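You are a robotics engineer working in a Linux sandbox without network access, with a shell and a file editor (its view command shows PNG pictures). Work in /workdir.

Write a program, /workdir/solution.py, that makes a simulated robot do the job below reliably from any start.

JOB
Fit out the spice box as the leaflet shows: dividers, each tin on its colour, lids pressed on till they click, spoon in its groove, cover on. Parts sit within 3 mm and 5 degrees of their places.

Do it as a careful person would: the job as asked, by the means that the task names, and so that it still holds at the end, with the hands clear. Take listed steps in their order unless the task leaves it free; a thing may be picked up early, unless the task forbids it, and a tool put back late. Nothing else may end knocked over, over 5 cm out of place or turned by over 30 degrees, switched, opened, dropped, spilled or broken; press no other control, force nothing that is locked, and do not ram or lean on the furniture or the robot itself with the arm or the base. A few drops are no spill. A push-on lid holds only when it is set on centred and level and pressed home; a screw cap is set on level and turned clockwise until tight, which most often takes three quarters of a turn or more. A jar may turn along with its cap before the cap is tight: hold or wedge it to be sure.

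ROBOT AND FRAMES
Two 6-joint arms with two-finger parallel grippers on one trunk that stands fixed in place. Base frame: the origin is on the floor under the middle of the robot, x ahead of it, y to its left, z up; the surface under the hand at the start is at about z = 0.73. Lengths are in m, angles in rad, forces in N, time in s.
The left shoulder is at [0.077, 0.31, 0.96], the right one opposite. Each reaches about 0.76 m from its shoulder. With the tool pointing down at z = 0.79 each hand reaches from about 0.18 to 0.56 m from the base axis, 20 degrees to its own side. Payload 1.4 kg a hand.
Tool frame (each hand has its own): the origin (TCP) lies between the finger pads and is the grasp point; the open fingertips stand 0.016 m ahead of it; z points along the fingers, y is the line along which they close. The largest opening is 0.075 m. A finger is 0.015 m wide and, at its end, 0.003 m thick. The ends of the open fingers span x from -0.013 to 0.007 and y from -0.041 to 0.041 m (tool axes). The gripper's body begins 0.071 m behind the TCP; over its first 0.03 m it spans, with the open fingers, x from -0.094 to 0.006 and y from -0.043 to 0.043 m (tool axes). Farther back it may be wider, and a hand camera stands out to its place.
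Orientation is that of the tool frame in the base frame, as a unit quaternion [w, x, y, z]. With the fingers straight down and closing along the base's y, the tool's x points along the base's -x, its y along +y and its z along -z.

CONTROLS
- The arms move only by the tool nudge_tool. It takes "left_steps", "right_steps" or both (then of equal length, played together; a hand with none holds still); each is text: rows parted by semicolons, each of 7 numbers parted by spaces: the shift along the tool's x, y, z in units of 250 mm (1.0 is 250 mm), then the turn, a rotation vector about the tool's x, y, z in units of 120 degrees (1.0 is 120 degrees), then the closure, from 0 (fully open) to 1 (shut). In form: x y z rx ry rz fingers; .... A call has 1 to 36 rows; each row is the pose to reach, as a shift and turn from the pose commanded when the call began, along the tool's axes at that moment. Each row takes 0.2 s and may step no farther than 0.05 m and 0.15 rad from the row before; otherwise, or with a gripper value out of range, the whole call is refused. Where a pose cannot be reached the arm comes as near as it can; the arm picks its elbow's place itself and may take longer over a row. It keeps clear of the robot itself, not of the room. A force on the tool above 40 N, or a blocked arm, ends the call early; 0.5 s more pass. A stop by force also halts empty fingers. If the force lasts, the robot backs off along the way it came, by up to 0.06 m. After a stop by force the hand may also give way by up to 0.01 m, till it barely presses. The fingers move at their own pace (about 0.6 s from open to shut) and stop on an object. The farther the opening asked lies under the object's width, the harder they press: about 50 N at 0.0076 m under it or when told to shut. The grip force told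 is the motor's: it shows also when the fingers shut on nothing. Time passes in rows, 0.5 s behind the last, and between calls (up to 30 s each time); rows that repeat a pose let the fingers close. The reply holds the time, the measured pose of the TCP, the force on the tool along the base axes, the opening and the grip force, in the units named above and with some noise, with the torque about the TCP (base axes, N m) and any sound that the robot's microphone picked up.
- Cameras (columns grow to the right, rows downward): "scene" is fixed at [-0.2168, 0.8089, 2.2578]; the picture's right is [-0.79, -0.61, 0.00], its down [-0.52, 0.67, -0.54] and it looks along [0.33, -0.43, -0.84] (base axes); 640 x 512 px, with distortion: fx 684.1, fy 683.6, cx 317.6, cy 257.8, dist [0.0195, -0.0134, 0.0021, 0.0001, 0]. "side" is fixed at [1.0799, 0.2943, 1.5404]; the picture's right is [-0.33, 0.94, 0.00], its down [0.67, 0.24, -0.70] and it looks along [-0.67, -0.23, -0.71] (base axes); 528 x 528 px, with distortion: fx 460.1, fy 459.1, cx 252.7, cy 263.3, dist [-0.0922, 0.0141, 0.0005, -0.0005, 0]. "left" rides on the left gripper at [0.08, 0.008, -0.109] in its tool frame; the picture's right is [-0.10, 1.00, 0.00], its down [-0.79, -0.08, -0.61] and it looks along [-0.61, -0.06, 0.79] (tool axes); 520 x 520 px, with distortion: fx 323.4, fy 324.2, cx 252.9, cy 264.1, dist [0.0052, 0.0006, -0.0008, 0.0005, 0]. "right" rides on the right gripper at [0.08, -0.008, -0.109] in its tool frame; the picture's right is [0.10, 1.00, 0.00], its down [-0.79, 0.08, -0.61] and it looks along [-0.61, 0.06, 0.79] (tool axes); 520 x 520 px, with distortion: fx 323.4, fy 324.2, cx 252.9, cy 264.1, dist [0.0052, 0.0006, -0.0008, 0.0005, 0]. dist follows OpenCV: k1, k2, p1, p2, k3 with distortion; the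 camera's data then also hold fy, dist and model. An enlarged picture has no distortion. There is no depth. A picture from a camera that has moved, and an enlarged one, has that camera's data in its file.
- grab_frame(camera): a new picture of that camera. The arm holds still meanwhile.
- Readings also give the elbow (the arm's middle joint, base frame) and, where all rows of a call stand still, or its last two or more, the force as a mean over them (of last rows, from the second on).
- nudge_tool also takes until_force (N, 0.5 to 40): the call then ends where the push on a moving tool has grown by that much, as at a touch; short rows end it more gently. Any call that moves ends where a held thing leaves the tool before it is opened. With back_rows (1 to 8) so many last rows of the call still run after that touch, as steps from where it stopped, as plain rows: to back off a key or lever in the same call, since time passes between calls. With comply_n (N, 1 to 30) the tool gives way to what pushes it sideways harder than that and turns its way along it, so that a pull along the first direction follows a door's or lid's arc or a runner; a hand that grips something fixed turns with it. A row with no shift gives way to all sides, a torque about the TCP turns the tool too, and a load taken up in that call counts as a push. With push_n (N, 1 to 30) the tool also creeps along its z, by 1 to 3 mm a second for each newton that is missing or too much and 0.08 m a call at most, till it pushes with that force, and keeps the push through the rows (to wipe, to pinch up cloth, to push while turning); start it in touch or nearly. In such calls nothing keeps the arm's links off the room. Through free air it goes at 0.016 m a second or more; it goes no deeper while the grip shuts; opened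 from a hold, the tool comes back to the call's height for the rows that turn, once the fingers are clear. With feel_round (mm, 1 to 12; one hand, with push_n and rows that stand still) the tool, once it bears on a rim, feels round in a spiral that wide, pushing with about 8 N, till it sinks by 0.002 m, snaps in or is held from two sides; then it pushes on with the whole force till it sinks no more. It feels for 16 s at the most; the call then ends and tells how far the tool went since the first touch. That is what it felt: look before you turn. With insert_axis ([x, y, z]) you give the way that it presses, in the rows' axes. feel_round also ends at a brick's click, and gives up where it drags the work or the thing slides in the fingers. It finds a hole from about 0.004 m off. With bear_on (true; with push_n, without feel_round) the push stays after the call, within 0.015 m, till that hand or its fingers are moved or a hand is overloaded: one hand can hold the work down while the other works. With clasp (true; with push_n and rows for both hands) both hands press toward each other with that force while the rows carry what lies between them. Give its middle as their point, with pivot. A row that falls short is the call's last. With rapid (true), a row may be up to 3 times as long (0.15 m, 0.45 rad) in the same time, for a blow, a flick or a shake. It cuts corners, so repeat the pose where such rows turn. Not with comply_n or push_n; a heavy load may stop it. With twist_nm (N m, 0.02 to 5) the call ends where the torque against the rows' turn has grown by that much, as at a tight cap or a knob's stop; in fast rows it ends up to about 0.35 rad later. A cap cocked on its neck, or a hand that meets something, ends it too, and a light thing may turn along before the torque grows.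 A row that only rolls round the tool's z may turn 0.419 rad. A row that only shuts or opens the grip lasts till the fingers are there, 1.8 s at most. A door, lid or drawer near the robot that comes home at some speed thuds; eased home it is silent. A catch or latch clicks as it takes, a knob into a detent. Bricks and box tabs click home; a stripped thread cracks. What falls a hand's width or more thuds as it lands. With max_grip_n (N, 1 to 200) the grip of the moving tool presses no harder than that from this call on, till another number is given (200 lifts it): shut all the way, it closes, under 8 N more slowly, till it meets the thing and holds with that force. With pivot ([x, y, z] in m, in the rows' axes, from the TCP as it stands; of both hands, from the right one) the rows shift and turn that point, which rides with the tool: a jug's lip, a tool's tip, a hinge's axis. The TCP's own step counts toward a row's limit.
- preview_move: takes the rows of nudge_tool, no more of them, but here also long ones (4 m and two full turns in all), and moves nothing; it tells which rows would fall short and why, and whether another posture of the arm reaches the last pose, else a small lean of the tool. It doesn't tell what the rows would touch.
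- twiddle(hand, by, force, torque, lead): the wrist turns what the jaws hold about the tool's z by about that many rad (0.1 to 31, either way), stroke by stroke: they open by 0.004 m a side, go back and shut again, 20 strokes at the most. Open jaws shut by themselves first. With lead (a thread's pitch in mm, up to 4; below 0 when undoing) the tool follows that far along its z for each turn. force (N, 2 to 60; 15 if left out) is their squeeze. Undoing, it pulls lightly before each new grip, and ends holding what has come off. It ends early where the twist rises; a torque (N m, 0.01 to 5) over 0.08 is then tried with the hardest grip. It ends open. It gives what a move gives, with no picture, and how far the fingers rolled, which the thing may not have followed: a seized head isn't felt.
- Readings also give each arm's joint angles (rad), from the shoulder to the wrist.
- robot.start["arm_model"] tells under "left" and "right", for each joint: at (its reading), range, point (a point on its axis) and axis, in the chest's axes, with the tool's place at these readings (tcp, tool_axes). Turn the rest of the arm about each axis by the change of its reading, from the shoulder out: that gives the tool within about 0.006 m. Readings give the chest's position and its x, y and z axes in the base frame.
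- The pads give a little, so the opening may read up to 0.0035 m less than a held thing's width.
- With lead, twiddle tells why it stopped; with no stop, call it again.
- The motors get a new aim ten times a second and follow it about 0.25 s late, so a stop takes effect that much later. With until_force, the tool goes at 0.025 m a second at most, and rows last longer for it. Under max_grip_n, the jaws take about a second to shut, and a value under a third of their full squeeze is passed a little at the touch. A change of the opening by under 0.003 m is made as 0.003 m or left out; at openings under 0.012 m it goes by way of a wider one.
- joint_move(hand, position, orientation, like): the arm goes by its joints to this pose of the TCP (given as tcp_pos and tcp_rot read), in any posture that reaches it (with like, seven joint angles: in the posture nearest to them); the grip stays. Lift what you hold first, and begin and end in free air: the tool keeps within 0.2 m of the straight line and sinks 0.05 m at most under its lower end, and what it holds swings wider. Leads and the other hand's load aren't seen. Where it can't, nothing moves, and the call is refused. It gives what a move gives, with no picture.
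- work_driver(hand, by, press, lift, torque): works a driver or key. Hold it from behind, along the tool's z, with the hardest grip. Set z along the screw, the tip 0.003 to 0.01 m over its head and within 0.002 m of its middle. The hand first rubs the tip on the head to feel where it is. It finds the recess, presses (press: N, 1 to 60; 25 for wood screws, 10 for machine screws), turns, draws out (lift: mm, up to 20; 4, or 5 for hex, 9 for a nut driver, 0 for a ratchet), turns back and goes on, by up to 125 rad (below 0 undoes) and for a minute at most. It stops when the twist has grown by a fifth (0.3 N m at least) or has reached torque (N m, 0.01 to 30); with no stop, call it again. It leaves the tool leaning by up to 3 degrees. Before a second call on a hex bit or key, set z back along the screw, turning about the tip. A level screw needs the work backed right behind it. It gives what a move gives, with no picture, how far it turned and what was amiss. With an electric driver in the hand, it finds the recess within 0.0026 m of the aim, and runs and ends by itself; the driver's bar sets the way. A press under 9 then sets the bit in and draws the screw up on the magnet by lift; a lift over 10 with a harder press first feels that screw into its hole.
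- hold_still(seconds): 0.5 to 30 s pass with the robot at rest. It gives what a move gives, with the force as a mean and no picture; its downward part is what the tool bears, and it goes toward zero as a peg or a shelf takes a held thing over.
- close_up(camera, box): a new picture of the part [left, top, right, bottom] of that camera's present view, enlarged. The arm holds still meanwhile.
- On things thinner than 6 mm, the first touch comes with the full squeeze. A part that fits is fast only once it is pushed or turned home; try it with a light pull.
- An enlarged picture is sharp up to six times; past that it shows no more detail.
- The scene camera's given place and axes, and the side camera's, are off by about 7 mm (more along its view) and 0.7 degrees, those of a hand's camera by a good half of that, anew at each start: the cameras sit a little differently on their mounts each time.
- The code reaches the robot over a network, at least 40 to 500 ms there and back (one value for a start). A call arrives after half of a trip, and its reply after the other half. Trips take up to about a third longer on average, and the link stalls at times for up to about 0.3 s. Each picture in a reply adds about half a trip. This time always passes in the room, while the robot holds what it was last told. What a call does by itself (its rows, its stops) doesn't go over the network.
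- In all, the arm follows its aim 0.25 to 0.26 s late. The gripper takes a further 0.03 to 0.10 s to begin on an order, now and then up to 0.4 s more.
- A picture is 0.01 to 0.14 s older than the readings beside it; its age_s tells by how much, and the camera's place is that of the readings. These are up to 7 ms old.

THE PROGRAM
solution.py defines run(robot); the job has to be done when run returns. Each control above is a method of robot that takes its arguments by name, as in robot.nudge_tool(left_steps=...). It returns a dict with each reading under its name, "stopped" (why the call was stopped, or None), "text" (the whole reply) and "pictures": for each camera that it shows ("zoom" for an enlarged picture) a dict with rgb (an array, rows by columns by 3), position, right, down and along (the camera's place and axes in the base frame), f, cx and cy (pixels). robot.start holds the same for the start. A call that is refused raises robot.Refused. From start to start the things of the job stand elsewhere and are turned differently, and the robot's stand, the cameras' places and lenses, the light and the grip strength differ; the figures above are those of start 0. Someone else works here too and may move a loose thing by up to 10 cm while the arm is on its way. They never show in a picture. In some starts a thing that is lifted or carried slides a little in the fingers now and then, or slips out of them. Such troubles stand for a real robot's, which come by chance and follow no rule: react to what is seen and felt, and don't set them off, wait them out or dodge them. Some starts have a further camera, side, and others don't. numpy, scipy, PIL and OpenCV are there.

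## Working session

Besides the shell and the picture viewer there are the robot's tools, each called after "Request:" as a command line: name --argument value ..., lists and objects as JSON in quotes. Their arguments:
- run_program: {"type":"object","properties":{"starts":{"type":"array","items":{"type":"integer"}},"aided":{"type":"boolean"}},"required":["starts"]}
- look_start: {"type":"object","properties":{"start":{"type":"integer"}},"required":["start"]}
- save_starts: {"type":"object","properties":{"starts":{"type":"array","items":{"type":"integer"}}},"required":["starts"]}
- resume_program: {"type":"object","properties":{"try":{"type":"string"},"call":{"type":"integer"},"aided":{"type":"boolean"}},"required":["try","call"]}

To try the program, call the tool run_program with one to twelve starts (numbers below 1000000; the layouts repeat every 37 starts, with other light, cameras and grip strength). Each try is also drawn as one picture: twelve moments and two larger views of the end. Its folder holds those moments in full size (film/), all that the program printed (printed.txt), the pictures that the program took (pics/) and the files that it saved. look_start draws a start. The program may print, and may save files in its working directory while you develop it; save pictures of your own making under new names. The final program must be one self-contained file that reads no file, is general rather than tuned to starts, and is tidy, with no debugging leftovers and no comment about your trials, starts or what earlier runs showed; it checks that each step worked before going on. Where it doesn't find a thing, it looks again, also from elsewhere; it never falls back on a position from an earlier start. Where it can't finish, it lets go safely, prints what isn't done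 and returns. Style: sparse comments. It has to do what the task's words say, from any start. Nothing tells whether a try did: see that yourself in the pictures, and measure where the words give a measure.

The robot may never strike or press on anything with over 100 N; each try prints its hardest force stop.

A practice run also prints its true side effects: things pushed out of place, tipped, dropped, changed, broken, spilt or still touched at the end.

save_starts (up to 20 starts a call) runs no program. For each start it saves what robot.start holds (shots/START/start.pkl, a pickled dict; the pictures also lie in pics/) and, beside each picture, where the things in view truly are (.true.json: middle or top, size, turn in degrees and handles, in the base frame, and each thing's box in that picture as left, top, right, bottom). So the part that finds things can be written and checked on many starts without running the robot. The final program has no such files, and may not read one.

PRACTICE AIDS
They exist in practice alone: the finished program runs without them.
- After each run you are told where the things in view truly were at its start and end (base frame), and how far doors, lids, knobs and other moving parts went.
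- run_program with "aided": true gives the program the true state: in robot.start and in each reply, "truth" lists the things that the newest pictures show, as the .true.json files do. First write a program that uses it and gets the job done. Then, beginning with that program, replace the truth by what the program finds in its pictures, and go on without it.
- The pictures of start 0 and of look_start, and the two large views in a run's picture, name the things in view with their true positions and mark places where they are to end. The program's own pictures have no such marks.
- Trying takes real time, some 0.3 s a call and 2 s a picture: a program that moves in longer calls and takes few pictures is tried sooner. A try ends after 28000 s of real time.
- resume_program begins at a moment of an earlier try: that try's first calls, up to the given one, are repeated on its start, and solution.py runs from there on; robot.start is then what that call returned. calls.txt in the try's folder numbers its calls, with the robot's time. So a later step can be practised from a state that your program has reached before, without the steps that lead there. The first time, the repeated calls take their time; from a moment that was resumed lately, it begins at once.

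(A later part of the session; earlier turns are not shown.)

```bash
cd /workdir && cat src/shapes.py src/find.py src/things.py
```

```text
from fit import *  #dev
from tones import *  #dev
import functools  #dev

TABLE = 0.73
FLOOR = 0.01
NECK = 0.035
SPOTS = {"red": (0.06, 0.03), "yellow": (0.0, 0.03), "green": (-0.06, 0.03),
         "blue": (0.06, -0.03), "black": (0.0, -0.03), "purple": (-0.06, -0.03)}
FINGER = np.array([[6.3, 23.5, -52.4], [5.5, 7.7, -12.4], [5.4, 2.9, 15.2], [4.4, 0.5, 15.7],
                   [-6.1, 0.5, 15.7], [-18.9, 0.45, 1.25], [-54, 2.7, -38.6]]) / 1000


def finger_shape(opening):
    s = Shape()
    for side in (1, -1):
        V = ((FINGER + [0, opening / 2, 0]) * [1, side, 1])[::side]
        for a, b in zip(V, V[1:]):
            s.line(a, b, [1, 0, 0], [1, 0, 0], crease=LIGHTER, step=0.0012 if max(a[2], b[2]) > 0.01 else 0.003)
    return s


def gripper_parts(opening):
    """Convex sets of points, in the tool's frame, that hold the fingers and the gripper's body."""
    parts = [np.array([[x, y, z] for x in (-0.09, 0.006) for y in (-0.05, 0.05) for z in (-0.069, -0.11)])]
    for side in (1, -1):
        V = np.vstack([FINGER, [[0.007, 0.002, -0.07], [0.007, 0.025, -0.07], [-0.07, 0.025, -0.07],
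                                [-0.07, 0.002, -0.07], [0.0055, 0, -0.0124], [-0.031, 0, -0.0124]]])
        V = (V + [0, opening / 2, 0]) * [1, side, 1]
        parts += [V[V[:, 2] > -0.013], V[V[:, 2] < -0.012]]
    return parts


@functools.cache
def hand_points(opening):
    """Points on the hand in the tool's frame, and how much room each one wants."""
    z = np.r_[15.7, 13:-12:-3, -16:-71:-9] / 1000
    back = np.interp(-z, -FINGER[4:, 2], FINGER[4:, 0])
    thick = np.interp(-z, -FINGER[2::-1, 2], FINGER[2::-1, 1])
    finger = np.array([[0.0055 + (b - 0.0055) * s, opening / 2 + t * k, h]
                       for h, b, t in zip(z, back, thick) for s in np.linspace(0, 1, 5) for k in (0, 1)])
    body = np.vstack([lattice((-0.094, -0.045, -0.2), (0.006, 0.045, -0.071), 0.022),
                      lattice((0.03, -0.03, -0.15), (0.1, 0.03, -0.1), 0.022)])
    finger = np.vstack([finger, lattice((-0.08, opening / 2, -0.08), (0, opening / 2 + 0.022, -0.065), 0.022)])
    P = np.vstack([finger, finger * [1, -1, 1], body])
    return P, np.clip(-0.1 * P[:, 2], 0, 0.01)


def lattice(low, high, step):
    axes = [np.linspace(a, b, int((b - a) / step + 1.5)) for a, b in zip(low, high)]
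    return np.stack(np.meshgrid(*axes), -1).reshape(-1, len(axes))


def oblong(x0, x1, y0, y1):
    return np.array([[x0, y0], [x1, y0], [x1, y1], [x0, y1]])


def contrast(inside, outside):
    """The direction of the change in log colour from one material to another."""
    a, b, light = np.subtract(MATERIALS[outside][:3], MATERIALS[inside][:3])
    return unit([light + a, light, light + b])


def box_shape():
    """The box, from the middle of its six spots on its floor."""
    s = Shape()
    s.trust = 3
    for colour, at in SPOTS.items():
        s.ring(0.0227, 0, crease=contrast(colour, "table"), face="paint", at=at, n=28)
    s.trust = 1
    s.outline(oblong(-0.0878, 0.0878, -0.0578, 0.0578), 0, crease=-LIGHTER, face="paint")
    s.trust = 0.3
    s.outline(oblong(-0.0877, 0.0877, -0.0578, 0.0578), 0.028, rim=LIGHTER, crease=LIGHTER, face="mouth")
    s.outline(oblong(-0.0621, 0.0621, -0.0943, -0.064), 0.028, rim=ANY, crease=LIGHTER, face="mouth")
    lip, shoulder = oblong(-0.0932, 0.0932, -0.0998, 0.0632), oblong(-0.0994, 0.0994, -0.106, 0.0694)
    s.outline(lip, 0.027, crease=-LIGHTER)
    s.trust = 0.6
    s.outline(lip, 0.0278, rim=LIGHTER, face="above slope")
    s.outline(shoulder, 0.02, rim=LIGHTER, crease=-LIGHTER, face="below slope")
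    for x0, x1, y0, y1, z in [(-93, -88, -99.5, 63, 27.5), (88, 93, -99.5, 63, 27.5),
                              (-93, 93, 58, 63, 27.5), (-93, 93, -64, -58, 27.5),
                              (-93, 93, -99.5, -94.5, 27.5), (-99, -93, -106, 69, 20),
                              (93, 99, -106, 69, 20), (-99, 99, 63, 69, 20),
                              (-99, 99, -106, -94.5, 20), (-99, 99, -106, 69, 0)]:
        s.block(np.array([x0, y0, -10]) / 1000, np.array([x1, y1, z]) / 1000)
    return s


def tin_shape(colour):
    s = Shape()
    label = LIGHTER if colour == "black" else contrast(colour, "table")
    s.ring(0.02367, 0.0075, crease=label, face="band", n=36)
    s.ring(0.02367, 0.0315, crease=-label, face="band", n=36)
    s.walls.append((0.02367, 0.008, 0.03, label))
    s.ring(0.0212, 0.042, crease=LIGHTER, rim=-LIGHTER, face="mouth")
    s.ring(0.02236, 0.042, rim=ANY, crease=ANY)
    s.drums += [(0.022, 0, 0.0417), (0.0234, 0, 0.0345)]
    return s


def lid_shape():
    s = Shape()
    s.ring(0.02456, 0.0085, rim=WARMER, crease=-LIGHTER, n=80)
    s.ring(0.00715, 0.0233, rim=LIGHTER, n=24)
    s.ring(0.006, 0.0085, rim=LIGHTER, face="foot", n=16)
    s.walls.append((0.00715, 0.018, 0.023, LIGHTER))
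    s.drums += [(0.0056, 0.008, 0.017), (0.007, 0.017, 0.023), (0.0245, 0, 0.0082)]
    return s


def divider_shape(half, notches=()):
    """A divider, from the middle of its lower edge."""
    s = Shape()
    ends = [-half, *(x + dx for x in notches for dx in (-0.003, 0.003)), half]
    for x0, x1 in zip(ends[::2], ends[1::2]):
        s.outline(oblong(x0 + 0.0002, x1 - 0.0002, -0.0024, 0.0024), 0.0258, rim=ANY, crease=-LIGHTER, step=0.0015)
    s.outline(oblong(-half, half, -0.0024, 0.0024), 0.0002, rim=ANY, face="foot", step=0.003)
    s.block((-half + 0.0005, -0.0021, 0.0005), (half - 0.0005, 0.0021, 0.0255))
    return s


def rack_shape():
    s = Shape()
    s.outline(oblong(-0.054, 0.054, -0.0475, 0.0475), 0.006, rim=contrast("brown", "table"))
    for x0, x1 in ((-0.0475, -0.0365), (0.0365, 0.0475)):
        for y0, y1 in ((-0.0475, -0.0375), (-0.0305, -0.0035), (0.0035, 0.0305), (0.0375, 0.0475)):
            s.outline(oblong(x0, x1, y0, y1), 0.016, crease=-LIGHTER, rim=ANY)
            s.block((x0 + 0.001, y0 + 0.001, 0), (x1 - 0.001, y1 - 0.001, 0.015))
    s.block((-0.053, -0.0465, 0), (0.053, 0.0465, 0.005))
    return s


def spoon_shape():
    """The spoon, from the middle of its length, with its bowl toward +x."""
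    s = Shape()
    handle = [[0.023, 0.00237, 0.0034], [-0.0538, 0.00424, 0.0025], [-0.0538, -0.00424, 0.0025], [0.023, -0.00237, 0.0034]]
    for a, b in zip(handle, handle[1:]):
        s.line(a, b, crease=WARMER, step=0.002)
    a = np.linspace(-2.8, 2.8, 36)
    s.add(np.column_stack([0.0383 + 0.0152 * np.cos(a), 0.01055 * np.sin(a), 0.0062 + 0 * a]),
          unit(np.column_stack([-0.0152 * np.sin(a), 0.01055 * np.cos(a), 0 * a])), UP, UP, SKIP, WARMER)
    s.block((-0.054, -0.004, 0), (0.023, 0.004, 0.002))
    s.block((0.025, -0.009, 0), (0.052, 0.009, 0.003))
    return s


def cover_shape():
    s = Shape()
    s.outline(oblong(-0.0995, 0.0995, -0.08775, 0.08775), 0.051, rim=LIGHTER, crease=-LIGHTER)
    s.outline(oblong(-0.0995, 0.0995, -0.08775, 0.08775), 0, rim=LIGHTER, face="foot")
    gold = contrast("brass", "brown")
    s.outline(oblong(-0.0875, 0.0875, -0.0765, 0.0765), 0.051, crease=gold, face="paint")
    s.outline(oblong(-0.0852, 0.0852, -0.0742, 0.0742), 0.051, crease=-gold, face="paint")
    s.ring(0.014, 0.052, crease=gold, face="paint", n=24)
    s.ring(0.0112, 0.074, rim=ANY, n=24)
    s.drums += [(0.007, 0.05, 0.066), (0.011, 0.066, 0.0735)]
    s.block((-0.099, -0.087, 0), (0.099, 0.087, 0.0505))
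    return s


def leaflet_shape():
    """The leaning leaflet and its stand as steps, from the middle of its lower edge."""
    s = Shape()
    for z in np.arange(0, 0.26, 0.02):
        s.block((0.577 * z, -0.215, 0), (0.25, 0.215, z + 0.02))
    return s
from shapes import *  #dev

AREA = (0.12, 0.86, -0.52, 0.62)


def patch(x0, x1, y0, y1, step):
    return lattice((x0, y0), (x1, y1), step)


def disc(r1, step, r0=0.0):
    P = patch(-r1, r1, -r1, r1, step)
    return P[(np.hypot(*P.T) <= r1 * 1.01) & (np.hypot(*P.T) >= r0)]


class Plan:
    """Views laid onto level planes and averaged, where patterns of materials can be sought."""

    def __init__(self, views, area=AREA, cell=0.004, edge=0.19):
        self.views, self.cell, self.edge = views, cell, int(edge / cell) + 1
        xs, ys = (np.arange(a - self.edge * cell, b + self.edge * cell, cell) for a, b in (area[:2], area[2:]))
        self.xy = np.stack(np.meshgrid(xs, ys, indexing="ij"), -1)
        self.planes, self.layers = {}, {}

    def layer(self, material, z):
        """How like the material things look at height z; at (z, r), on the near side of an upright drum."""
        if z not in self.planes:
            height, radius = z if isinstance(z, tuple) else (z, 0)
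            P = np.dstack([self.xy, np.full(self.xy.shape[:2], TABLE + height)])
            self.planes[z] = []
            for view in self.views:
                level = unit(view.T[:3, 3] - P) * [1, 1, 0]
                X = apply(inv(view.T), P + radius * unit(level))
                uv = view.pixels(X).astype(np.float32)
                weight = view.clear(uv) * (X[..., 2] > 0.03) * np.clip(0.4 / np.linalg.norm(X, axis=2), 0, 1) ** 2
                if radius:
                    weight *= np.clip(3 * np.linalg.norm(level, axis=2) - 0.6, 0, 1)
                self.planes[z].append((view, uv, weight.astype(np.float32)))
        if (material, z) not in self.layers:
            total = sum(w * cv2.remap(likeness(v, material), uv, None, cv2.INTER_LINEAR) for v, uv, w in self.planes[z])
            self.layers[material, z] = (total + 0.015) / (sum(w for _, _, w in self.planes[z]) + 0.05)
        return self.layers[material, z]

    def scores(self, pattern, yaw=0.0):
        b, (n, m) = self.edge, self.xy.shape[:2]
        score = np.ones((n - 2 * b, m - 2 * b), np.float32)
        for material, z, points, weight in pattern:
            layer, total = self.layer(material, z), np.zeros_like(score)
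            for i, j in np.rint(points @ rot(UP * yaw)[:2, :2].T / self.cell).astype(int):
                total += layer[b + i:n - b + i, b + j:m - b + j]
            score *= (total / len(points) * 0.95 + 0.05) ** weight
        return score

    def bare(self):
        """The places where the table shows nothing but its wood."""
        return self.xy[self.layer("bare", 0.0) > 0.55]

    def seek(self, pattern, yaws=(0.0,), count=1, apart=0.04, taken=None):
        """The best places for a pattern, as (score, x, y, yaw); taken(xy) tells which are ruled out."""
        stack = np.array([self.scores(pattern, yaw) for yaw in yaws])
        best, turn, found = stack.max(0), stack.argmax(0), []
        xy = self.xy[self.edge:-self.edge, self.edge:-self.edge]
        if taken:
            best[taken(xy.reshape(-1, 2)).reshape(best.shape)] = -9
        for _ in range(count):
            at = np.unravel_index(np.argmax(best), best.shape)
            found.append((float(best[at]), *xy[at], yaws[turn[at]]))
            best[np.linalg.norm(xy - xy[at], axis=2) < apart] = -9
        return found


def bars(half, ys, step=0.008):
    return np.vstack([patch(-half, half, y, y, step) for y in ys])


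def border(x, y, step):
    return np.vstack([bars(x, (-y, y), step), bars(y, (-x, x), step)[:, ::-1]])


BOX_PATTERN = ([(colour, FLOOR, disc(0.014, 0.014) + at, 0.08) for colour, at in SPOTS.items()]
               + [("felt", 0.028, bars(0.05, (-0.085, -0.073), 0.012), 0.25),
                  ("brown", 0.034, border(0.093, 0.0815, 0.015) - [0, 0.0185], 0.27)])
FRAME_PATTERN = [("felt", 0.028, bars(0.05, (-0.085, -0.073), 0.012), 0.35),
                 ("brown", 0.034, border(0.093, 0.0815, 0.015) - [0, 0.0185], 0.4),
                 ("table", 0.03, border(0.125, 0.113, 0.03) - [0, 0.0185], 0.25)]
LID_PATTERN = [("steel", 0.008, disc(0.02, 0.004, 0.014), 0.5), ("knob", 0.018, disc(0.004, 0.004), 0.3),
               ("table", 0.008, disc(0.04, 0.008, 0.033), 0.2)]
RACK_PATTERN = [("brown", 0.008, bars(0.048, [-0.017]), 0.25), ("brown", 0.008, bars(0.048, [0.017]), 0.25),
                ("table", 0.028, bars(0.048, (-0.034, 0, 0.034)), 0.2), ("table", 0.008, border(0.072, 0.068, 0.016), 0.3)]
COVER_PATTERN = [("brown", 0.051, border(0.094, 0.082, 0.024), 0.4), ("brass", 0.064, disc(0.006, 0.004), 0.3),
                 ("table", 0.051, border(0.108, 0.098, 0.024), 0.3)]
SPOON_PATTERN = [("steel", 0.008, patch(-0.048, 0.02, 0, 0, 0.004), 0.3), ("steel", 0.008, disc(0.007, 0.004) + [0.038, 0], 0.3),
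                 ("table", 0.008, patch(-0.048, 0.016, 0.014, 0.014, 0.008), 0.2),
                 ("table", 0.008, patch(-0.048, 0.016, -0.014, -0.014, 0.008), 0.2)]
LEAFLET_PATTERN = [("paper", 0.012, patch(0.007, 0.007, -0.2, 0.2, 0.016), 0.3),
                   ("paper", 0.05, np.array([[0.029, y] for y in (-0.195, -0.17, -0.03, 0.025, 0.17, 0.195)]), 0.3),
                   ("table", 0.0, patch(-0.008, -0.008, -0.2, 0.2, 0.016), 0.2),
                   ("table", 0.012, np.array([[x, y] for x in (0, 0.016) for y in (-0.23, 0.23)]), 0.2)]


def tin_pattern(colour):
    return [(FILLINGS[colour], 0.035, disc(0.012, 0.004), 0.4), (colour, (0.019, 0.0237), disc(0.004, 0.004), 0.4),
            ("table", 0.035, disc(0.048, 0.008, 0.04), 0.2)]
from find import *  #dev

RESTING = [0.02, 0.02, 0.002, 0.004, 0.004, 0.3]


def turns(count, period=2 * np.pi):
    return np.arange(count) * period / count


# For each kind of thing that is not round: the turns at which to seek its pattern, and those that look alike in it.
SWEEPS = {"box": (turns(60), [0]), "rack": (turns(24, np.pi), turns(2)), "spoon": (turns(90), turns(2)),
          "cover": (turns(24, np.pi), turns(2, np.pi))}
INSET = {"box": 0.02, "rack": 0.02, "cover": 0.02, "spoon": 0.0025}


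class Thing:
    """Something on the table, with its pose T while that is known, and its seat in the box if it has one."""

    def __init__(self, kind, shape, pattern=None, radius=0.024, symmetry=24, seat=None, name=None):
        self.kind, self.name, self.shape, self.pattern = kind, name or kind, shape, pattern
        self.radius, self.symmetry, self.seat = radius, turns(symmetry), seat
        self.T = self.last = self.tin = None
        self.done, self.fast, self.tries, self.riders = False, False, 0, {}

    def put(self, T):
        self.T = T
        for rider, seat in self.riders.items():
            rider.put(None if T is None else T @ seat)

    def stand(self, T):
        """T without the tilt that the thing would not keep in a grip."""
        return upright(T, self.kind == "spoon")

    def carry(self, rider, T):
        self.riders[rider] = inv(self.T) @ T
        rider.put(T)

    def load(self, *without):
        """This thing and all that it carries."""
        return [self] + [t for rider in self.riders if rider not in without for t in rider.load()]

    def outline(self, *without):
        def parts(thing, T):
            return [(thing.shape, T)] + [p for r, seat in thing.riders.items() if r not in without for p in parts(r, T @ seat)]
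        return Group(parts(self, np.eye(4)))


class World:
    """The things, where they stand, and the room that they leave."""

    def __init__(self):
        self.box = Thing("box", box_shape(), FRAME_PATTERN, 0.1, 1)
        self.rack = Thing("rack", rack_shape(), RACK_PATTERN, 0.055, 1)
        self.leaflet = Thing("leaflet", leaflet_shape(), LEAFLET_PATTERN, 0.2, 1)
        self.dividers = [Thing("divider", divider_shape(0.09, (-0.03, 0.03)), None, 0.09, 2, flat(0, 0), "long divider")]
        self.dividers += [Thing("divider", divider_shape(0.06), None, 0.06, 2, flat(x, 0, 0, np.pi / 2), "short divider")
                          for x in (0.03, -0.03)]
        self.tins = [Thing("tin", tin_shape(colour), tin_pattern(colour), seat=flat(*at), name=f"{colour} tin")
                     for colour, at in SPOTS.items()]
        for tin, colour in zip(self.tins, SPOTS):
            tin.colour = colour
        self.lids = [Thing("lid", lid_shape(), LID_PATTERN) for _ in SPOTS]
        self.spoon = Thing("spoon", spoon_shape(), SPOON_PATTERN, 0.054, 1, flat(0, -0.079, 0.02))
        self.cover = Thing("cover", cover_shape(), COVER_PATTERN, 0.13, 2, flat(0, -0.01825, 0.02))
        self.rack.riders = {d: flat(0, y, 0.006) for d, y in zip(self.dividers, (0.034, 0, -0.034))}
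        self.parts = [*self.dividers, *self.tins, *self.lids, self.spoon, self.cover]
        self.things = [self.box, self.leaflet, self.rack, *self.parts]
        self.wall = AREA[2]

    def todo(self):
        return [t for t in self.parts if not t.done]

    def take(self, thing):
        for t in self.things:
            t.riders.pop(thing, None)
        thing.put(None)

    def lose(self, thing):
        if thing.T is not None:
            thing.last = thing.T[:3, 3]
        self.take(thing)

    def stow(self, thing, T):
        """Note that a thing stands at T in the box; a lid that is fast has taken its tin along."""
        if thing.fast:
            self.box.carry(thing.tin, T @ flat(0, 0, -NECK))
        (thing.tin or self.box).carry(thing, T)

    def offset(self, thing):
        return inv(self.box.T @ thing.seat) @ thing.T

    def placed(self, thing):
        """Whether a thing stands near enough to its seat; the margin shrinks with the tries spent on it."""
        X = self.offset(thing)
        turned = len(thing.symmetry) < 3 and abs(wrap(yaw_of(X), 2 * np.pi / len(thing.symmetry))) > 0.065
        return not turned and np.hypot(*X[:2, 3]) < min(0.0021 + 0.0001 * thing.tries, 0.0028)

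    def others(self, *these):
        return [t for t in self.things if t.T is not None and t not in these]

    def scene(self, *without):
        return [(t.shape, t.T) for t in self.others(self.leaflet, *without)]

    def around(self, thing, T):
        """Shapes and poses of what may hide a thing at T."""
        return [(t.shape, t.T) for t in self.others(self.leaflet, thing.tin, *thing.load())
                if np.linalg.norm(t.T[:2, 3] - T[:2, 3]) < t.radius + thing.radius + 0.1]

    def distance(self, P, things):
        gap = np.full(len(P), 1.0)
        for t in things:
            near = np.linalg.norm(P[:, :2] - t.T[:2, 3], axis=1) < 1.5 * t.radius + 0.09
            if near.any():
                gap[near] = np.minimum(gap[near], t.shape.distance(apply(inv(t.T), P[near])))
        return gap

    def clearance(self, P, room, *ignored):
        """The least gap between points, less the room that each wants, and anything around."""
        fixed = np.minimum(P[:, 1] - self.wall - 0.01, P[:, 2] - TABLE + 0.006)
        return float(np.min(np.minimum(fixed, self.distance(P, self.others(*ignored))) - room))

    def headroom(self, T):
        """The gap between a hand at T, with what it may hold, and the leaflet or the wall."""
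        P = apply(T, np.vstack([hand_points(0.075)[0][::3], lattice((-0.025,) * 3, (0.025, 0.025, 0.04), 0.03)]))
        leaflet = [] if self.leaflet.T is None else [self.leaflet]
        return float(min(self.distance(P, leaflet).min(), P[:, 1].min() - self.wall))

    def best_views(self, thing, T, views, count):
        def worth(view):
            P = apply(T, thing.shape.rows[::4, 0])
            seen = view.clear(view.project(P)) & (apply(inv(view.T), P)[:, 2] > 0.03)
            return seen.mean() ** 2 * unit(view.T[:3, 3] - T[:3, 3])[2] / np.linalg.norm(view.T[:3, 3] - T[:3, 3])
        return [v for v in sorted(views, key=worth, reverse=True)[:count] if worth(v) > 0.05]

    def fit(self, thing, T, view, within=0.012, turn=0.08):
        """Fit a thing that stands on the table to one view."""
        sigma = np.array(RESTING)
        if len(thing.symmetry) > 2:
            sigma[5], turn = 0.001, 0
        if thing is self.spoon:
            sigma[2:5] = 0.005, 0.1, 0.15
        return Fit([view], thing.outline(), T, sigma, self.around(thing, T), [within, within, 0, 0, 0, turn])

    def locate(self, thing, plan):
        """Find a thing in the plan's views; returns how sure that is, or 0 where it is not found."""
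        solid = self.others(thing, self.spoon, *self.dividers)

        def taken(xy):
            P = np.column_stack([xy, np.full(len(xy), TABLE + 0.005)])
            return (self.distance(P, solid) < INSET.get(thing.kind, 0.012)) | (xy[:, 1] < self.wall)

        yaws, doubts = SWEEPS.get(thing.kind, ((0.0,), (0.0,)))
        sure, places = 0.0, plan.seek(thing.pattern, yaws, 3, taken=taken)
        for score, x, y, yaw in places:
            for doubt in doubts if score > max(0.42, 0.8 * places[0][0]) else ():
                T = flat(x, y, TABLE + FLOOR * (thing is self.box), yaw + doubt)
                fits = [self.fit(thing, T, view, 0.018, 0.12) for view in self.best_views(thing, T, plan.views, 2)]
                fits = [f for f in fits if f.count > 12]
                if fits and score * np.mean([f.support for f in fits]) > sure:
                    sure, best = score * np.mean([f.support for f in fits]), max(fits, key=lambda f: f.support * f.count ** 0.5)
        if sure < 0.2:
            return 0.0
        thing.put(thing.stand(best.T))
        return sure

    def find_room(self, views):
        """Find the leaflet, and the wall where the table ends on the right."""
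        plan = Plan(views, (*AREA[:1], 0.95, -0.7, 0.6), 0.008, 0.25)
        _, x, y, yaw = plan.seek(LEAFLET_PATTERN, np.linspace(-0.6, 0.6, 31))[0]
        self.leaflet.put(flat(x, y, TABLE, yaw))
        rows = (plan.xy[:, 0, 0] > 0.3) & (plan.xy[:, 0, 0] < 0.7)
        wood = np.percentile(plan.layer("table", 0.0)[rows], 70, axis=0) > 0.5
        self.wall = plan.xy[0, np.argmax(wood), 1]
```

```bash
cd /workdir && cat src/arm.py src/calib.py src/plan0.py src/grasps.py devkit.py
```

```text
from kin import *  #dev
from shapes import *  #dev

OPEN = 0.075
ROW = np.array([0.25] * 3 + [np.radians(120)] * 3)
MASSES = np.array([0, 1.4, 0.98, 0.46, 0.35, 0.7])
# Errors of an arm: six joint zeros, the give of four joints under load, and the place and tilt of its foot.
ERROR_MEAN = np.r_[np.radians([0, 0.26, -0.77, 0.3, 0, 0, 0.05, 0.13, 0.54, 1]), 0.002, -0.001, -0.0027, 0, -0.0145]
ERROR_SPREAD = np.r_[np.radians([0.5, 0.25, 0.3, 2.5, 2, 2.5, 0.02, 0.07, 0.1, 0.2]), 0.012, 0.004, 0.002, 0.004, 0.006]
# How far each joint may rest from its aim, held by friction.
PLAY = np.radians([0.15, 0.25, 0.3, 0.48, 0.5, 0.53])

# The plate that carries the arms.
PLATE = np.array([[-0.3, -0.46, 0.79], [0.15, 0.46, 0.86]])
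# How far each joint gives under a torque, per N m.
GIVE = np.radians([0.15, 0.22, 0.32, 6.0, 6.4, 5.7])


class Trouble(Exception):
    pass


class Missing(Trouble):
    def __init__(self, thing):
        super().__init__(f"the {thing.name} is not where it was")
        self.thing = thing


def raised(T, height):
    return frame(UP * height) @ T


class Link:
    """The robot, with its latest readings."""

    def __init__(self, robot):
        self.robot, self.last, self.sounds = robot, robot.start, ""

    def call(self, control, **arguments):
        try:
            reply = getattr(self.robot, control)(**arguments)
        except self.robot.Refused as refusal:
            raise Trouble(f"{control} was refused: {refusal}")
        if "left_tcp_pos" in reply:
            self.last = reply
        self.sounds += str(reply.get("heard") or "")
        return reply


class Arm:
    """One arm. Poses are true poses of the TCP unless they are called told."""

    def __init__(self, link, name):
        self.link, self.name = link, name
        self.chain = Chain(link.last, name)
        self.mount = MOUNT[name]
        self.errors = ERROR_MEAN.copy()
        self.aim, self.unsure = self.told(), False
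        self.lens, self.skew, self.holding = None, np.eye(4), 0
        self.closure = float(np.clip(1 - self.reading("opening") / OPEN, 0, 1))

    def reading(self, what):
        return self.link.last[f"{self.name}_{what}"]

    def told(self):
        return frame(self.reading("tcp_pos"), from_quat(self.reading("tcp_rot")))

    def sensitivity(self, told):
        """The tool's shift and turn, in base axes, for each of the arm's errors."""
        q = self.chain.joints(told)
        P, A, T = self.chain.axes(q)
        centres = np.array([P[0], (P[1] + P[2]) / 2, (P[2] + P[3]) / 2, (P[3] + P[4]) / 2, P[5],
                            apply(T, [-0.03, 0, -0.11])])
        torque = [A[i] @ np.cross(MASSES[i:] @ (centres[i:] - P[i]), -9.81 * UP) for i in range(1, 5)]
        J = np.vstack([np.cross(A, T[:3, 3] - P).T, A.T])
        tilt = np.vstack([np.cross(np.eye(3)[:2], T[:3, 3] - P[0]).T, np.eye(3)[:, :2]])
        return q, np.hstack([J, J[:, 1:5] * torque, np.eye(6)[:, :3], tilt]), np.array(torque)

    def true(self, told):
        q, _, torque = self.sensitivity(told)
        e, foot = self.errors, frame(self.chain.point[0])
        bent = q + e[:6] + np.r_[0, e[6:10] * torque, 0]
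        mounting = self.skew @ foot @ twist(np.r_[e[10:], 0]) @ inv(foot)
        return mounting @ self.chain.fk(bent) @ inv(self.chain.fk(q)) @ told

    def order(self, T):
        told = T
        for _ in range(3):
            told = told @ inv(self.true(told)) @ T
        return told

    def pose(self):
        return self.true(self.told())

    def posture(self, T):
        foot = frame(self.chain.point[0])
        return self.chain.joints(foot @ inv(foot @ twist(np.r_[self.errors[10:], 0])) @ T)

    def slack(self, T):
        q = self.posture(T)
        return min(self.chain.slack(q - self.errors[:6]), self.chain.slack(q) + 0.05)

    def reaches(self, T, margin=0.06):
        return self.slack(T) > margin

    def berth(self, T, P):
        """The gap that the motors reckon between these points of the hand and the robot's plate or shoulder."""
        if T[0, 3] > 0.32:
            return 0.05
        P = apply(self.chain.fk(self.posture(T) - self.errors[:6]), P)
        shoulder = np.maximum(np.linalg.norm(P[:, :2] - self.chain.base, axis=1) - 0.045, PLATE[1, 2] - P[:, 2])
        return float(np.minimum(np.maximum(PLATE[0] - P, P - PLATE[1]).max(1), shoulder).min())

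    def within_reach(self, T):
        """T, drawn in toward the shoulder or pushed out as far as it takes to reach it."""
        out = np.r_[unit(T[:2, 3] - self.chain.base), 0]
        for shift in np.r_[0, np.outer(np.arange(0.005, 0.2, 0.005), [-1, 1]).ravel()]:
            if self.reaches(frame(out * shift) @ T):
                return frame(out * shift) @ T
        return None

    def nearest(self, T):
        T = self.within_reach(T)
        if T is None:
            raise Trouble(f"a pose is out of the {self.name} arm's reach")
        return T

    def route(self, A, B, step=0.035):
        """Poses from A to B that turn about the vertical as far as they can, so that a load stays upright."""
        w, _, _, z = to_quat(B[:3, :3] @ A[:3, :3].T)
        turn = wrap(2 * np.arctan2(z, w))
        for turn in (turn, turn - 2 * np.pi * np.sign(turn)):
            rest = rotvec(A[:3, :3].T @ rot(-UP * turn) @ B[:3, :3])
            n = int(max(np.linalg.norm(B[:3, 3] - A[:3, 3]) / step, (abs(turn) + np.linalg.norm(rest)) / 0.13)) + 1
            path = [frame(A[:3, 3] + (B[:3, 3] - A[:3, 3]) * s, rot(UP * turn * s) @ A[:3, :3] @ rot(rest * s))
                    for s in np.arange(1, n) / n]
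            path = [T if self.reaches(T, 0.02) else self.within_reach(T) for T in path]
            if all(T is not None for T in path):
                return path + [B]
        raise Trouble(f"the {self.name} arm finds no way")

    def send(self, aims):
        """Play told poses as rows."""
        rows = [self.aim]
        for T in aims:
            d = untwist(inv(rows[-1]) @ T)
            n = int(max(np.linalg.norm(d[:3]) / 0.045, np.linalg.norm(d[3:]) / 0.145)) + 1
            rows += [rows[-1] @ twist(d * k / n) for k in range(1, n + 1)]
        for first in range(1, len(rows), 36):
            part = rows[first:first + 36]
            text = "; ".join(" ".join(f"{v:.5f}" for v in [*untwist(inv(self.aim) @ T) / ROW, self.closure])
                             for T in part)
            reply = self.link.call("nudge_tool", **{f"{self.name}_steps": text})
            self.aim, short = part[-1], reply["stopped"] or "out of reach" in reply["text"]
            if short:
                __import__("devkit").note("SHORT", reply["text"].split("\n")[0][:200])  #dev
                self.aim, self.unsure = self.told(), True
            if self.reading("opening") < self.holding:
                raise Trouble(f"the {self.name} hand has lost its hold")
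            if reply["stopped"]:
                raise Trouble(reply["stopped"])
            if short:
                return

    def follow(self, path):
        self.send([self.order(T) for T in path])

    def move(self, T, step=0.035, rest=2):
        self.follow(self.route(self.true(self.aim), T, step) + [T] * rest)

    def sync(self):
        """In free air, give the aim anew where a stop or a push has left it unknown."""
        if self.unsure:
            self.link.call("joint_move", hand=self.name, position=self.aim[:3, 3].tolist(),
                           orientation=to_quat(self.aim[:3, :3]), like=self.reading("joint angles"))
            self.unsure = False

    def shaken(self, aims, sizes):
        """Told poses with every joint swung to and fro by so many times its play."""
        swing = PLAY * [1, 0.6, -0.6, 1, 1, 1]
        return [self.chain.fk(self.chain.joints(T) + swing * size * (-1) ** (k // 2))
                for k, (T, size) in enumerate(zip(aims, sizes))]

    def wrist_turns(self, point, shift, yaw=0.0):
        """Turns of the three wrist joints that shift a point of the tool sideways and turn it about the vertical."""
        J = self.chain.jacobian(self.chain.joints(self.aim))
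        J[:3] += np.cross(J[3:].T, self.aim[:3, :3] @ point).T
        return np.r_[0, 0, 0, np.linalg.solve(J[[0, 1, 5], 3:], np.r_[shift[:2], yaw])]

    def wiggle(self, aims, point, axes, sizes):
        """Go through told poses while the wrist sways a point along two level axes and about the vertical."""
        k = np.arange(1, len(aims) + 1)
        turns = np.array([self.wrist_turns(point, axes[:3, 0]), self.wrist_turns(point, axes[:3, 1]),
                          self.wrist_turns(point, 0 * UP, 1)])
        waves = np.sin(2 * np.pi * np.outer(k, [1 / 4.3, 1 / 8, 1 / 5.5])) * sizes @ turns
        fade = np.minimum((len(aims) - k) / 6, 1)
        self.send([self.chain.fk(self.chain.joints(T) + w * f) for T, w, f in zip(aims, waves, fade)])

    def line(self, shift, step):
        n = int(np.linalg.norm(shift) / step) + 1
        return [frame(shift * k / n) @ self.aim for k in range(1, n + 1)]

    def slide(self, shift, step=0.004):
        self.send(self.line(np.asarray(shift, float), step))

    def lag(self, T):
        """T, moved out by as much as the hand trails inward on its way down."""
        return frame(0.0016 * np.r_[unit(T[:2, 3] - self.chain.base), 0]) @ T

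    def descend(self, T, height):
        """Come down on T from this height, with the joints freed of their friction and their lag made up for."""
        top = self.nearest(raised(T, height))
        path = [self.order(P) for P in self.route(self.true(self.aim), top, 0.015)]
        path += self.shaken([path[-1]] * 9, np.linspace(2.5, 0, 9))
        self.send(path + [self.order(self.lag(P)) for P in self.route(top, T, 0.005)])

    def trim(self, T, point=(0, 0, 0), level=0.0007, upright=np.inf, tries=6):
        """Bring a point of the tool to where T has it: sideways by the light wrist joints, in height by the shoulder."""
        last = np.zeros(6)
        for attempt in range(tries + 1):
            now = self.pose()
            miss = np.r_[apply(T, point) - apply(now, point), rotvec(T[:3, :3] @ now[:3, :3].T)[2]]
            high = abs(miss[2]) > upright
            if attempt == tries or (np.hypot(*miss[:2]) < level and abs(miss[3]) < 6 * level and not high):
                return miss
            q, aim = np.array(self.reading("joint angles"))[JOINTS], self.chain.joints(self.aim)
            J = self.chain.jacobian(q)
            J[:3] += np.cross(J[3:].T, now[:3, :3] @ point).T
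            rows, joints = ([0, 1, 2, 3], [1, 3, 4, 5]) if high else ([0, 1, 3], [3, 4, 5])
            turn = np.zeros(6)
            turn[joints] = np.clip(np.linalg.solve(J[[0, 1, 2, 5]][np.ix_(rows, joints)], miss[rows]), -0.03, 0.03)
            way = np.sign(turn) * (np.abs(turn) > 0.001)
            ahead = np.where(way == last, np.clip(way * (aim - q), 0.8 * PLAY, 2 * PLAY), 0.8 * PLAY)
            goal, last = np.where(way != 0, q + turn + way * ahead, aim), np.where(way != 0, way, last)
            self.send([self.chain.fk(aim + (goal - aim) * s) for s in (0.6, 1)])

    def pressing(self, aim, point, force):
        """The aim that makes a point of the tool, at rest under this aim, press straight down with this force."""
        q = self.chain.joints(aim)
        J = self.chain.jacobian(q)
        return self.chain.fk(q - GIVE * force * (J[2] + np.cross(J[3:].T, aim[:3, :3] @ point)[:, 2]))

    def grip(self, opening):
        self.closure = float(np.clip(1 - opening / OPEN, 0, 1))
        self.send([self.aim] * 2)

    def look(self, box=None):
        if box is None:
            view = self.lens = View(self.link.call("grab_frame", camera=self.name)["pictures"][self.name])
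        else:
            view = View(self.link.call("close_up", camera=self.name, box=box)["pictures"]["zoom"])
        view.arm, view.opening = self, self.reading("opening")
        self.place(view)
        return view

    def zoom(self, P):
        """An enlarged picture of the points P."""
        uv = self.lens.pixels(apply(inv(self.pose() @ self.mount), P))
        half = np.clip(np.ptp(uv, axis=0).max() / 2 + 4, 44, 250)
        centre = np.clip((uv.min(0) + uv.max(0)) / 2, half, self.lens.w - half)
        return self.look([int(v) for v in (*(centre - half), *(centre + half))])

    def place(self, view):
        """Give a view its true pose and mark what the gripper hides."""
        view.tool = self.true(view.told @ inv(MOUNT[self.name]))
        view.T = view.tool @ self.mount
        view.blocked[:] = 0
        for part in gripper_parts(view.opening):
            view.block(apply(view.tool, part), 0.02)
from arm import *  #dev
from find import *  #dev

BOX = box_shape()
LEVEL = [0, 1, 5]


def find_mount(arm, views):
    """Set where the camera sits on the gripper, from the outline of the open fingers."""
    for view in views:
        view.T, view.blocked[:] = MOUNT[arm.name], 0
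        view.blocked[355:] = 1
    fit = Fit(views, finger_shape(views[0].opening), np.eye(4), [0.004] * 3 + [0.004] * 3,
              search=[0.013, 0.009, 0.013, 0, 0, 0])
    if fit.support > 0.5:
        arm.mount = inv(fit.T) @ MOUNT[arm.name]
    for view in views:
        arm.place(view)
    return fit.support


def sight_box(view, area=AREA):
    """The empty box in one view of an arm whose errors may still be unknown."""
    score, x, y, yaw = Plan([view], area, 0.006).seek(BOX_PATTERN, np.arange(60) * np.pi / 30)[0]
    if score < 0.4:
        return None
    fit = Fit([view], BOX, flat(x, y, TABLE + FLOOR, yaw), [0.02] * 3 + [0.05] * 3,
              reach=(0.012, 0.008, 0.005, 0.003, 0.002, 0.0015))
    return fit if fit.support > 0.6 and fit.count > 120 else None


def calibrate(arms, sightings, box):
    """Fit the arms' errors and the box's place so that all sightings agree; returns the box and their misses."""
    n = len(ERROR_SPREAD)
    prior = np.r_[np.tile(ERROR_SPREAD, len(arms)) ** -2, 0, 0, 0]
    noise = np.diag(np.repeat([0.0008, 0.0021], 3) ** 2)
    for _ in range(4):
        H = np.diag(prior)
        pull = -prior * np.concatenate([arm.errors - ERROR_MEAN for arm in arms] + [np.zeros(3)])
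        misses = []
        for view, seen, info in sightings:
            arm, told = view.arm, view.told @ inv(MOUNT[view.arm.name])
            tool = arm.true(told)
            miss = untwist(inv(box) @ tool @ arm.mount @ seen)
            S = arm.sensitivity(told)[1]
            S[:3] += np.cross(S[3:].T, box[:3, 3] - tool[:3, 3]).T
            J = np.hstack([np.kron(np.eye(2), box[:3, :3].T) @ S * (a is arm) for a in arms] + [-np.eye(6)[:, LEVEL]])
            W = np.linalg.inv(np.linalg.inv(info) + noise)
            W /= max(1, miss @ W @ miss / 25) ** 0.5
            H += J.T @ W @ J
            pull -= J.T @ W @ miss
            misses.append(miss)
        step = np.linalg.solve(H, pull)
        for i, arm in enumerate(arms):
            arm.errors += step[i * n:(i + 1) * n]
        box = box @ flat(step[-3], step[-2], 0, step[-1])
    return box, np.array(misses)
from arm import *  #dev

SURVEY = {"left": [(0.3, 0.1, 0.2), (0.3, 0.1, -0.15), (-0.4, -0.3, -0.15), (-0.4, -0.3, 0.3), (-0.9, -0.8, 0.1)],
          "right": [(0.2, -0.25, 0.3), (0.2, -0.1, -0.15), (0.8, 0.5, -0.15), (0.8, 0.3, 0.3), (0.8, 0.8, 0.25)]}
PARK = {"left": (0.27, 0.43, 1.0), "right": (0.29, -0.31, 1.0)}
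WATCH = {"left": (0.29, 0.47, 1.05), "right": (0.28, -0.28, 1.05)}
SEARCH = [(0.33, 0.42), (0.52, 0.42), (0.3, 0.15), (0.5, 0.15), (0.3, -0.08), (0.55, -0.08), (0.3, -0.3), (0.58, -0.3)]


def survey_pose(arm, bearing, yaw, lean):
    r = 0.29 + 0.2 * lean
    return frame(np.r_[arm.chain.base + r * np.array([np.cos(bearing), np.sin(bearing)]), 0.97], pointing(yaw, lean))


def park_pose(arm):
    return frame(PARK[arm.name], pointing(0, 0.1))


def watch_pose(arm, point):
    eye = np.array(WATCH[arm.name])
    way = point - eye
    R = pointing(np.arctan2(way[1], way[0]), np.arctan2(np.hypot(*way[:2]), -way[2]) - 0.32)
    return frame(eye - R @ arm.mount[:3, 3], R)


def gazing(arm, point, R, distance, row=130):
    """The tool's pose with these axes from which its camera has the point in the given row."""
    ray = R @ arm.mount[:3, :3] @ unit([0, (row - 264) / 324, 1])
    return frame(point - distance * ray - R @ arm.mount[:3, 3], R)


def calibration_poses(arm, centre, count):
    """Poses that see the box and together tell the most about the arm's errors."""
    rng = np.random.default_rng(0)
    bearing = np.arctan2(*(centre[:2] - arm.chain.base)[::-1])
    poses = []
    for yaw, lean, side, distance in rng.uniform([-1.7, -0.25, -0.5, 0.25], [1.7, 0.55, 0.5, 0.36], (1500, 4)):
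        T = gazing(arm, centre, pointing(bearing + yaw, lean) @ rot([side, 0, 0]), distance)
        steep = (T @ arm.mount)[2, 3] - centre[2] > 0.72 * distance
        if steep and T[2, 3] > TABLE + 0.14 and 0.27 < T[0, 3] < centre[0] + 0.02 and arm.reaches(T, 0.12):
            poses.append(T)
    rows = [arm.sensitivity(T)[1] * ERROR_SPREAD / np.repeat([0.0007, 0.002], 3)[:, None] for T in poses[:120]]
    info, chosen = np.eye(len(ERROR_SPREAD)), []
    for _ in range(count):
        best = int(np.argmax([np.linalg.slogdet(info + J.T @ J)[1] for J in rows]))
        J = rows.pop(best)
        info += J.T @ J
        chosen.append(poses.pop(best))
    return sorted(chosen, key=lambda T: arm.chain.joints(T)[5])
from arm import *  #dev
from things import *  #dev
from plan0 import *  #dev

LEANS = np.radians(np.arange(-30, 56, 5))
TIP = np.array([0, 0, 0.0157])


class Grasp:
    """The tool's pose in a thing's frame, with the thing's width there and the opening to come with."""

    def __init__(self, T, width=0.0, wide=0.0, cost=0.0):
        self.T, self.width, self.wide, self.loose, self.cost = T, width, wide, min(width + 0.008, wide), cost
        self.lean = np.arccos(-T[2, 2])  #dev


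def pinch(x, foot, yaw, lean, width, wide, cost=0.0):
    """A grasp at x along the thing, with the fingertips' lowest corner at the height foot."""
    R = pointing(yaw, lean)
    height = foot + 0.0052 * np.cos(lean) + 0.0055 * abs(np.sin(lean))
    cost += 4 * lean ** 2 + 30 * max(abs(lean) - 0.45, 0) ** 2
    return Grasp(frame([x, 0, height] - R @ [0, 0, 0.0105], R), width, wide, cost)


def touch(point, R, cost=0.0):
    return Grasp(frame(point - R @ TIP, R), cost=cost)


def grasps_for(thing):
    if thing.kind == "divider":
        best = 0.072 - thing.radius
        return [pinch(x, 0.004, 0, lean, 0.005, 0.019, 25 * abs(x - best) + 4 * lean ** 2) for lean in LEANS[2:-4]
                for x in best + np.arange(-0.05, 0.021, 0.01) if abs(x) < 0.7 * thing.radius]
    if thing.kind == "tin":
        return [pinch(0, 0.0305, 0, lean, 0.047, 0.066) for lean in LEANS]
    if thing.kind == "lid":
        return [pinch(0, 0.0112, 0, lean, 0.0143, 0.032) for lean in LEANS]
    if thing.kind == "spoon":
        return [pinch(x, 0, yaw, lean, 0.006, 0.022, 20 * abs(x - 0.005))
                for x in (-0.015, -0.005, 0.005, 0.015) for yaw in turns(2) for lean in LEANS[:-3]]
    return [pinch(0, 0.0555, yaw, lean, 0.0224, 0.045, 4 * lean ** 2) for yaw in turns(18) for lean in LEANS[3:-4]]


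def touches_for(thing, toward):
    """Ways to draw a thing along: a lid by the near side of its top, the box from behind its near wall."""
    if thing.kind == "lid":
        return [touch([-0.016, 0, 0.0115], pointing(0, lean) @ rot(UP * roll), lean)
                for lean in (0.8, 0.9, 1.0, 1.05, 1.1) for roll in (-1.3, 1.3)]
    way = thing.T[:2, :2].T @ toward
    point = way * np.min(np.array([0.073, 0.043]) / np.abs(way))
    return [touch(np.r_[point, 0.014], pointing(np.arctan2(-way[1], -way[0]), lean), lean) for lean in (0.2, 0.3, 0.4)]


def lookouts(world, arm, point):
    """Two poses from which an arm sees this point of the table from different sides."""
    bearing, found = np.arctan2(*(point[:2] - arm.chain.base)[::-1]), []
    for side in (0.45, -0.45):
        poses = [gazing(arm, point, pointing(bearing + side * share, lean), 0.33)
                 for lean in sorted(np.arange(-0.4, 0.8, 0.1), key=abs) for share in (1, 0.4)]
        found += [T for T in poses if T[2, 3] > TABLE + 0.14 and T[0, 3] > 0.22 and world.headroom(T) > 0.03
                  and strain(arm, T, 0) < 0.5][:1]
    return found


def strain(arm, T, care):
    """What speaks against the posture that holds the tool at T; infinite where it is out of reach."""
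    idle = PARK["right" if arm.name == "left" else "left"]
    if np.linalg.norm(apply(T, [[0, 0, 0], [0.08, 0, -0.11], [0, 0, -0.2]])[:, :2] - idle[:2], axis=1).min() < 0.2:
        return np.inf
    slack = arm.slack(T)
    if slack > 0.05:
        slack = min(slack, arm.slack(raised(T, 0.03)) + 0.02)
    if slack < 0.05:
        return np.inf
    q = arm.posture(T)
    bend = 2 * np.arccos(min(np.cos(arm.chain.bend(q) / 2) + 0.012, 0.997))
    return 30 * max(0.2 - slack, 0) ** 2 + 0.05 * q[5] ** 2 + care * (1 / np.sin(min(bend, np.pi / 2)) - 1) ** 2


def efforts(world, arm, thing, grasps, T, placing):
    """For each grasp of a thing at T: the least cost, and the pose in which the hand then has the thing.

    Near the robot, a flat thing may be rolled a little in taking it.
    """
    rolls = (0, -0.08, 0.08, -0.16, 0.16) if thing.kind in ("divider", "spoon") and T[0, 3] < 0.3 and not placing else (0,)
    stances = [(20 * roll ** 2, thing.stand(T) @ frame(R=rot(UP * yaw) @ rot([roll, 0, 0])))
               for yaw in thing.symmetry for roll in rolls]
    found = []
    for grasp in grasps:
        P, room = hand_points(grasp.loose if placing else grasp.wide)
        best = (np.inf, None)
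        for cost, S in sorted(((c + strain(arm, S @ grasp.T, 2.0 if placing else 0.4), S) for c, S in stances),
                              key=lambda s: s[0]):
            if cost >= best[0]:
                break
            gap, berth = world.clearance(apply(S @ grasp.T, P), room, thing), arm.berth(S @ grasp.T, P)
            if gap > 0.001 and berth > -0.005:
                cost += 150 * max(0.005 - gap, 0) + 120 * max(0.018 - berth, 0)
                best = min(best, (cost, S), key=lambda b: b[0])
        found.append(best)
    return found


class Trip:
    """The cheapest way for one arm to bring a thing from one pose to another, given the efforts at both."""

    def __init__(self, arm, thing, grasps, picks, places, care=1.0):
        costs = [care * g.cost + a[0] + b[0] for g, a, b in zip(grasps, picks, places)]
        k = int(np.argmin(costs))
        self.arm, self.thing, self.cost, self.grasp = arm, thing, costs[k], grasps[k]
        self.source, self.target, self.final, self.inside = picks[k][1], places[k][1], False, False

    def goal(self, height=0.0, offset=np.eye(4)):
        """The tool's pose that holds the thing so high over its seat."""
        return raised(self.box.T @ self.seat @ offset @ inv(self.held), height)
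import sys; sys.path.insert(0,'/workdir'); sys.path.insert(0,'/workdir/src')
import pickle, time
class Rec:
    """logs every call"""
    def __init__(s,robot):
        s._r=robot; s.base=0; s.start=robot.start; s.Refused=robot.Refused
        s.log=[('start',{},{k:v for k,v in robot.start.items() if k!='pictures'},0)]; s.t0=time.time()
    def __getattr__(s,name):
        def f(**k):
            r=getattr(s._r,name)(**k)
            s.log.append((name,k,{a:b for a,b in r.items() if a!='pictures'},time.time()-s.t0)); return r
        return f
    def count(s): return len(s.log)-1+s.base
    def save(s): pickle.dump(s.log,open('log.pkl','wb'))
import os, glob, traceback, numpy as np
np.set_printoptions(precision=1,suppress=True,linewidth=170)
def key(r): return '_'.join('%.4f'%v for v in [r['t']/100,*r['left_tcp_pos'],*r['right_tcp_pos']])
def checkpoint(job,name):
    """pickle the job with the number of calls made so far"""
    R=job.link.robot
    if R.log[-1][0] in('grab_frame','close_up'): job.link.call('hold_still',seconds=.5)
    job.debug=None
    if job.trip is not None: job.trip.views=None
    job.__dict__.pop('after',None)
    for a in job.arms:
        if a.lens is not None: a.lens=__import__('copy').copy(a.lens); a.lens.rgb=a.lens.img=a.lens.maps=a.lens.blocked=None
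    job.link.robot=None; last=job.link.last; job.link.last={k:v for k,v in last.items() if k not in('pictures','truth')}
    n=len(R.log)-1+R.base; os.makedirs('/workdir/ck',exist_ok=True)
    pickle.dump((job,n,name),open(f'/workdir/ck/{key(last)}.pkl','wb')); job.link.robot=R; job.link.last=last
    print(f'{name}@{n}',end=' ',flush=True)
def restore(R):
    if R.start['t']==0: return None
    vec=lambda k:np.array(k.split('_'),float); me=vec(key(R.start))
    f=min(glob.glob('/workdir/ck/*.pkl'),key=lambda f:np.linalg.norm(vec(os.path.basename(f)[:-4])-me)); print('restored, off by %.4f'%np.linalg.norm(vec(os.path.basename(f)[:-4])-me))
    job,R.base,name=pickle.load(open(f,'rb')); job.link.robot=R; job.link.last=R.start; job.stage=name; return job
def mm(d): return ' '.join(f'{v:.1f}' for v in np.r_[np.asarray(d[:3])*1e3,np.degrees(d[3:])])
def harness(f):
    def run(robot):
        R=Rec(robot)
        try: f(R)
        except Exception: print('\n'.join(traceback.format_exc().splitlines()[-7:]))
        finally: R.save()
    return run
def refresh(J):
    """take shapes, grasps and the like from the current code"""
    import job
    class S: start=J.start0; Refused=Exception
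    N=job.Job(S())
    for a,b in zip(J.world.things,N.world.things):
        for k,v in b.__dict__.items():
            if k not in('T','done','riders','last','tin','fast','tries') and not (a.kind=='lid' and k in('seat','name')) or k not in a.__dict__: a.__dict__[k]=v
    for a,b in [(J,N),(J.link,N.link),(J.world,N.world),*zip(J.arms,N.arms)]:
        for k,v in b.__dict__.items(): a.__dict__.setdefault(k,v)
    for a in J.arms:
        if a.lens is None: a.look()
def begin(R):
    import job
    J=restore(R)
    if J is None:
        J=job.Job(R); J.start0={k:v for k,v in R.start.items() if k not in('pictures','truth')}; J.survey(); checkpoint(J,'S')
    else: refresh(J)
    job.Job.after=lambda s,t: t.done and checkpoint(s,t.kind[0]+str(s.world.parts.index(t)))
    return J

def note(*words): print(*words,file=open('notes.txt','a'))
def snap(job,fits):
    import cv2
    from core import apply
    ims={}
    for f in fits:
        k=0
        for t in getattr(f,'traces',[]):
            im=ims.setdefault(id(t.view),np.ascontiguousarray((255*(t.view.img[:,:,::-1]/255)**.75).astype(np.uint8)))
            g=f.good[k:k+len(t.P)] if f.count else np.zeros(len(t.P),bool); k+=len(t.P)
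            uv=t.view.project(apply(f.T,t.P)) if f is fits[-1] else t.uv
            for (u,v),ok in zip(np.rint(uv).astype(int),g):
                if 0<=v<im.shape[0] and 0<=u<im.shape[1]: im[v,u]=((0,255,0) if ok else (255,0,255)) if f is fits[-1] else ((255,255,0) if ok else (0,0,255))
    if ims: cv2.imwrite('d%04d.png'%job.link.robot.count(),np.hstack([cv2.resize(i,(520,520)) for i in ims.values()]))
```

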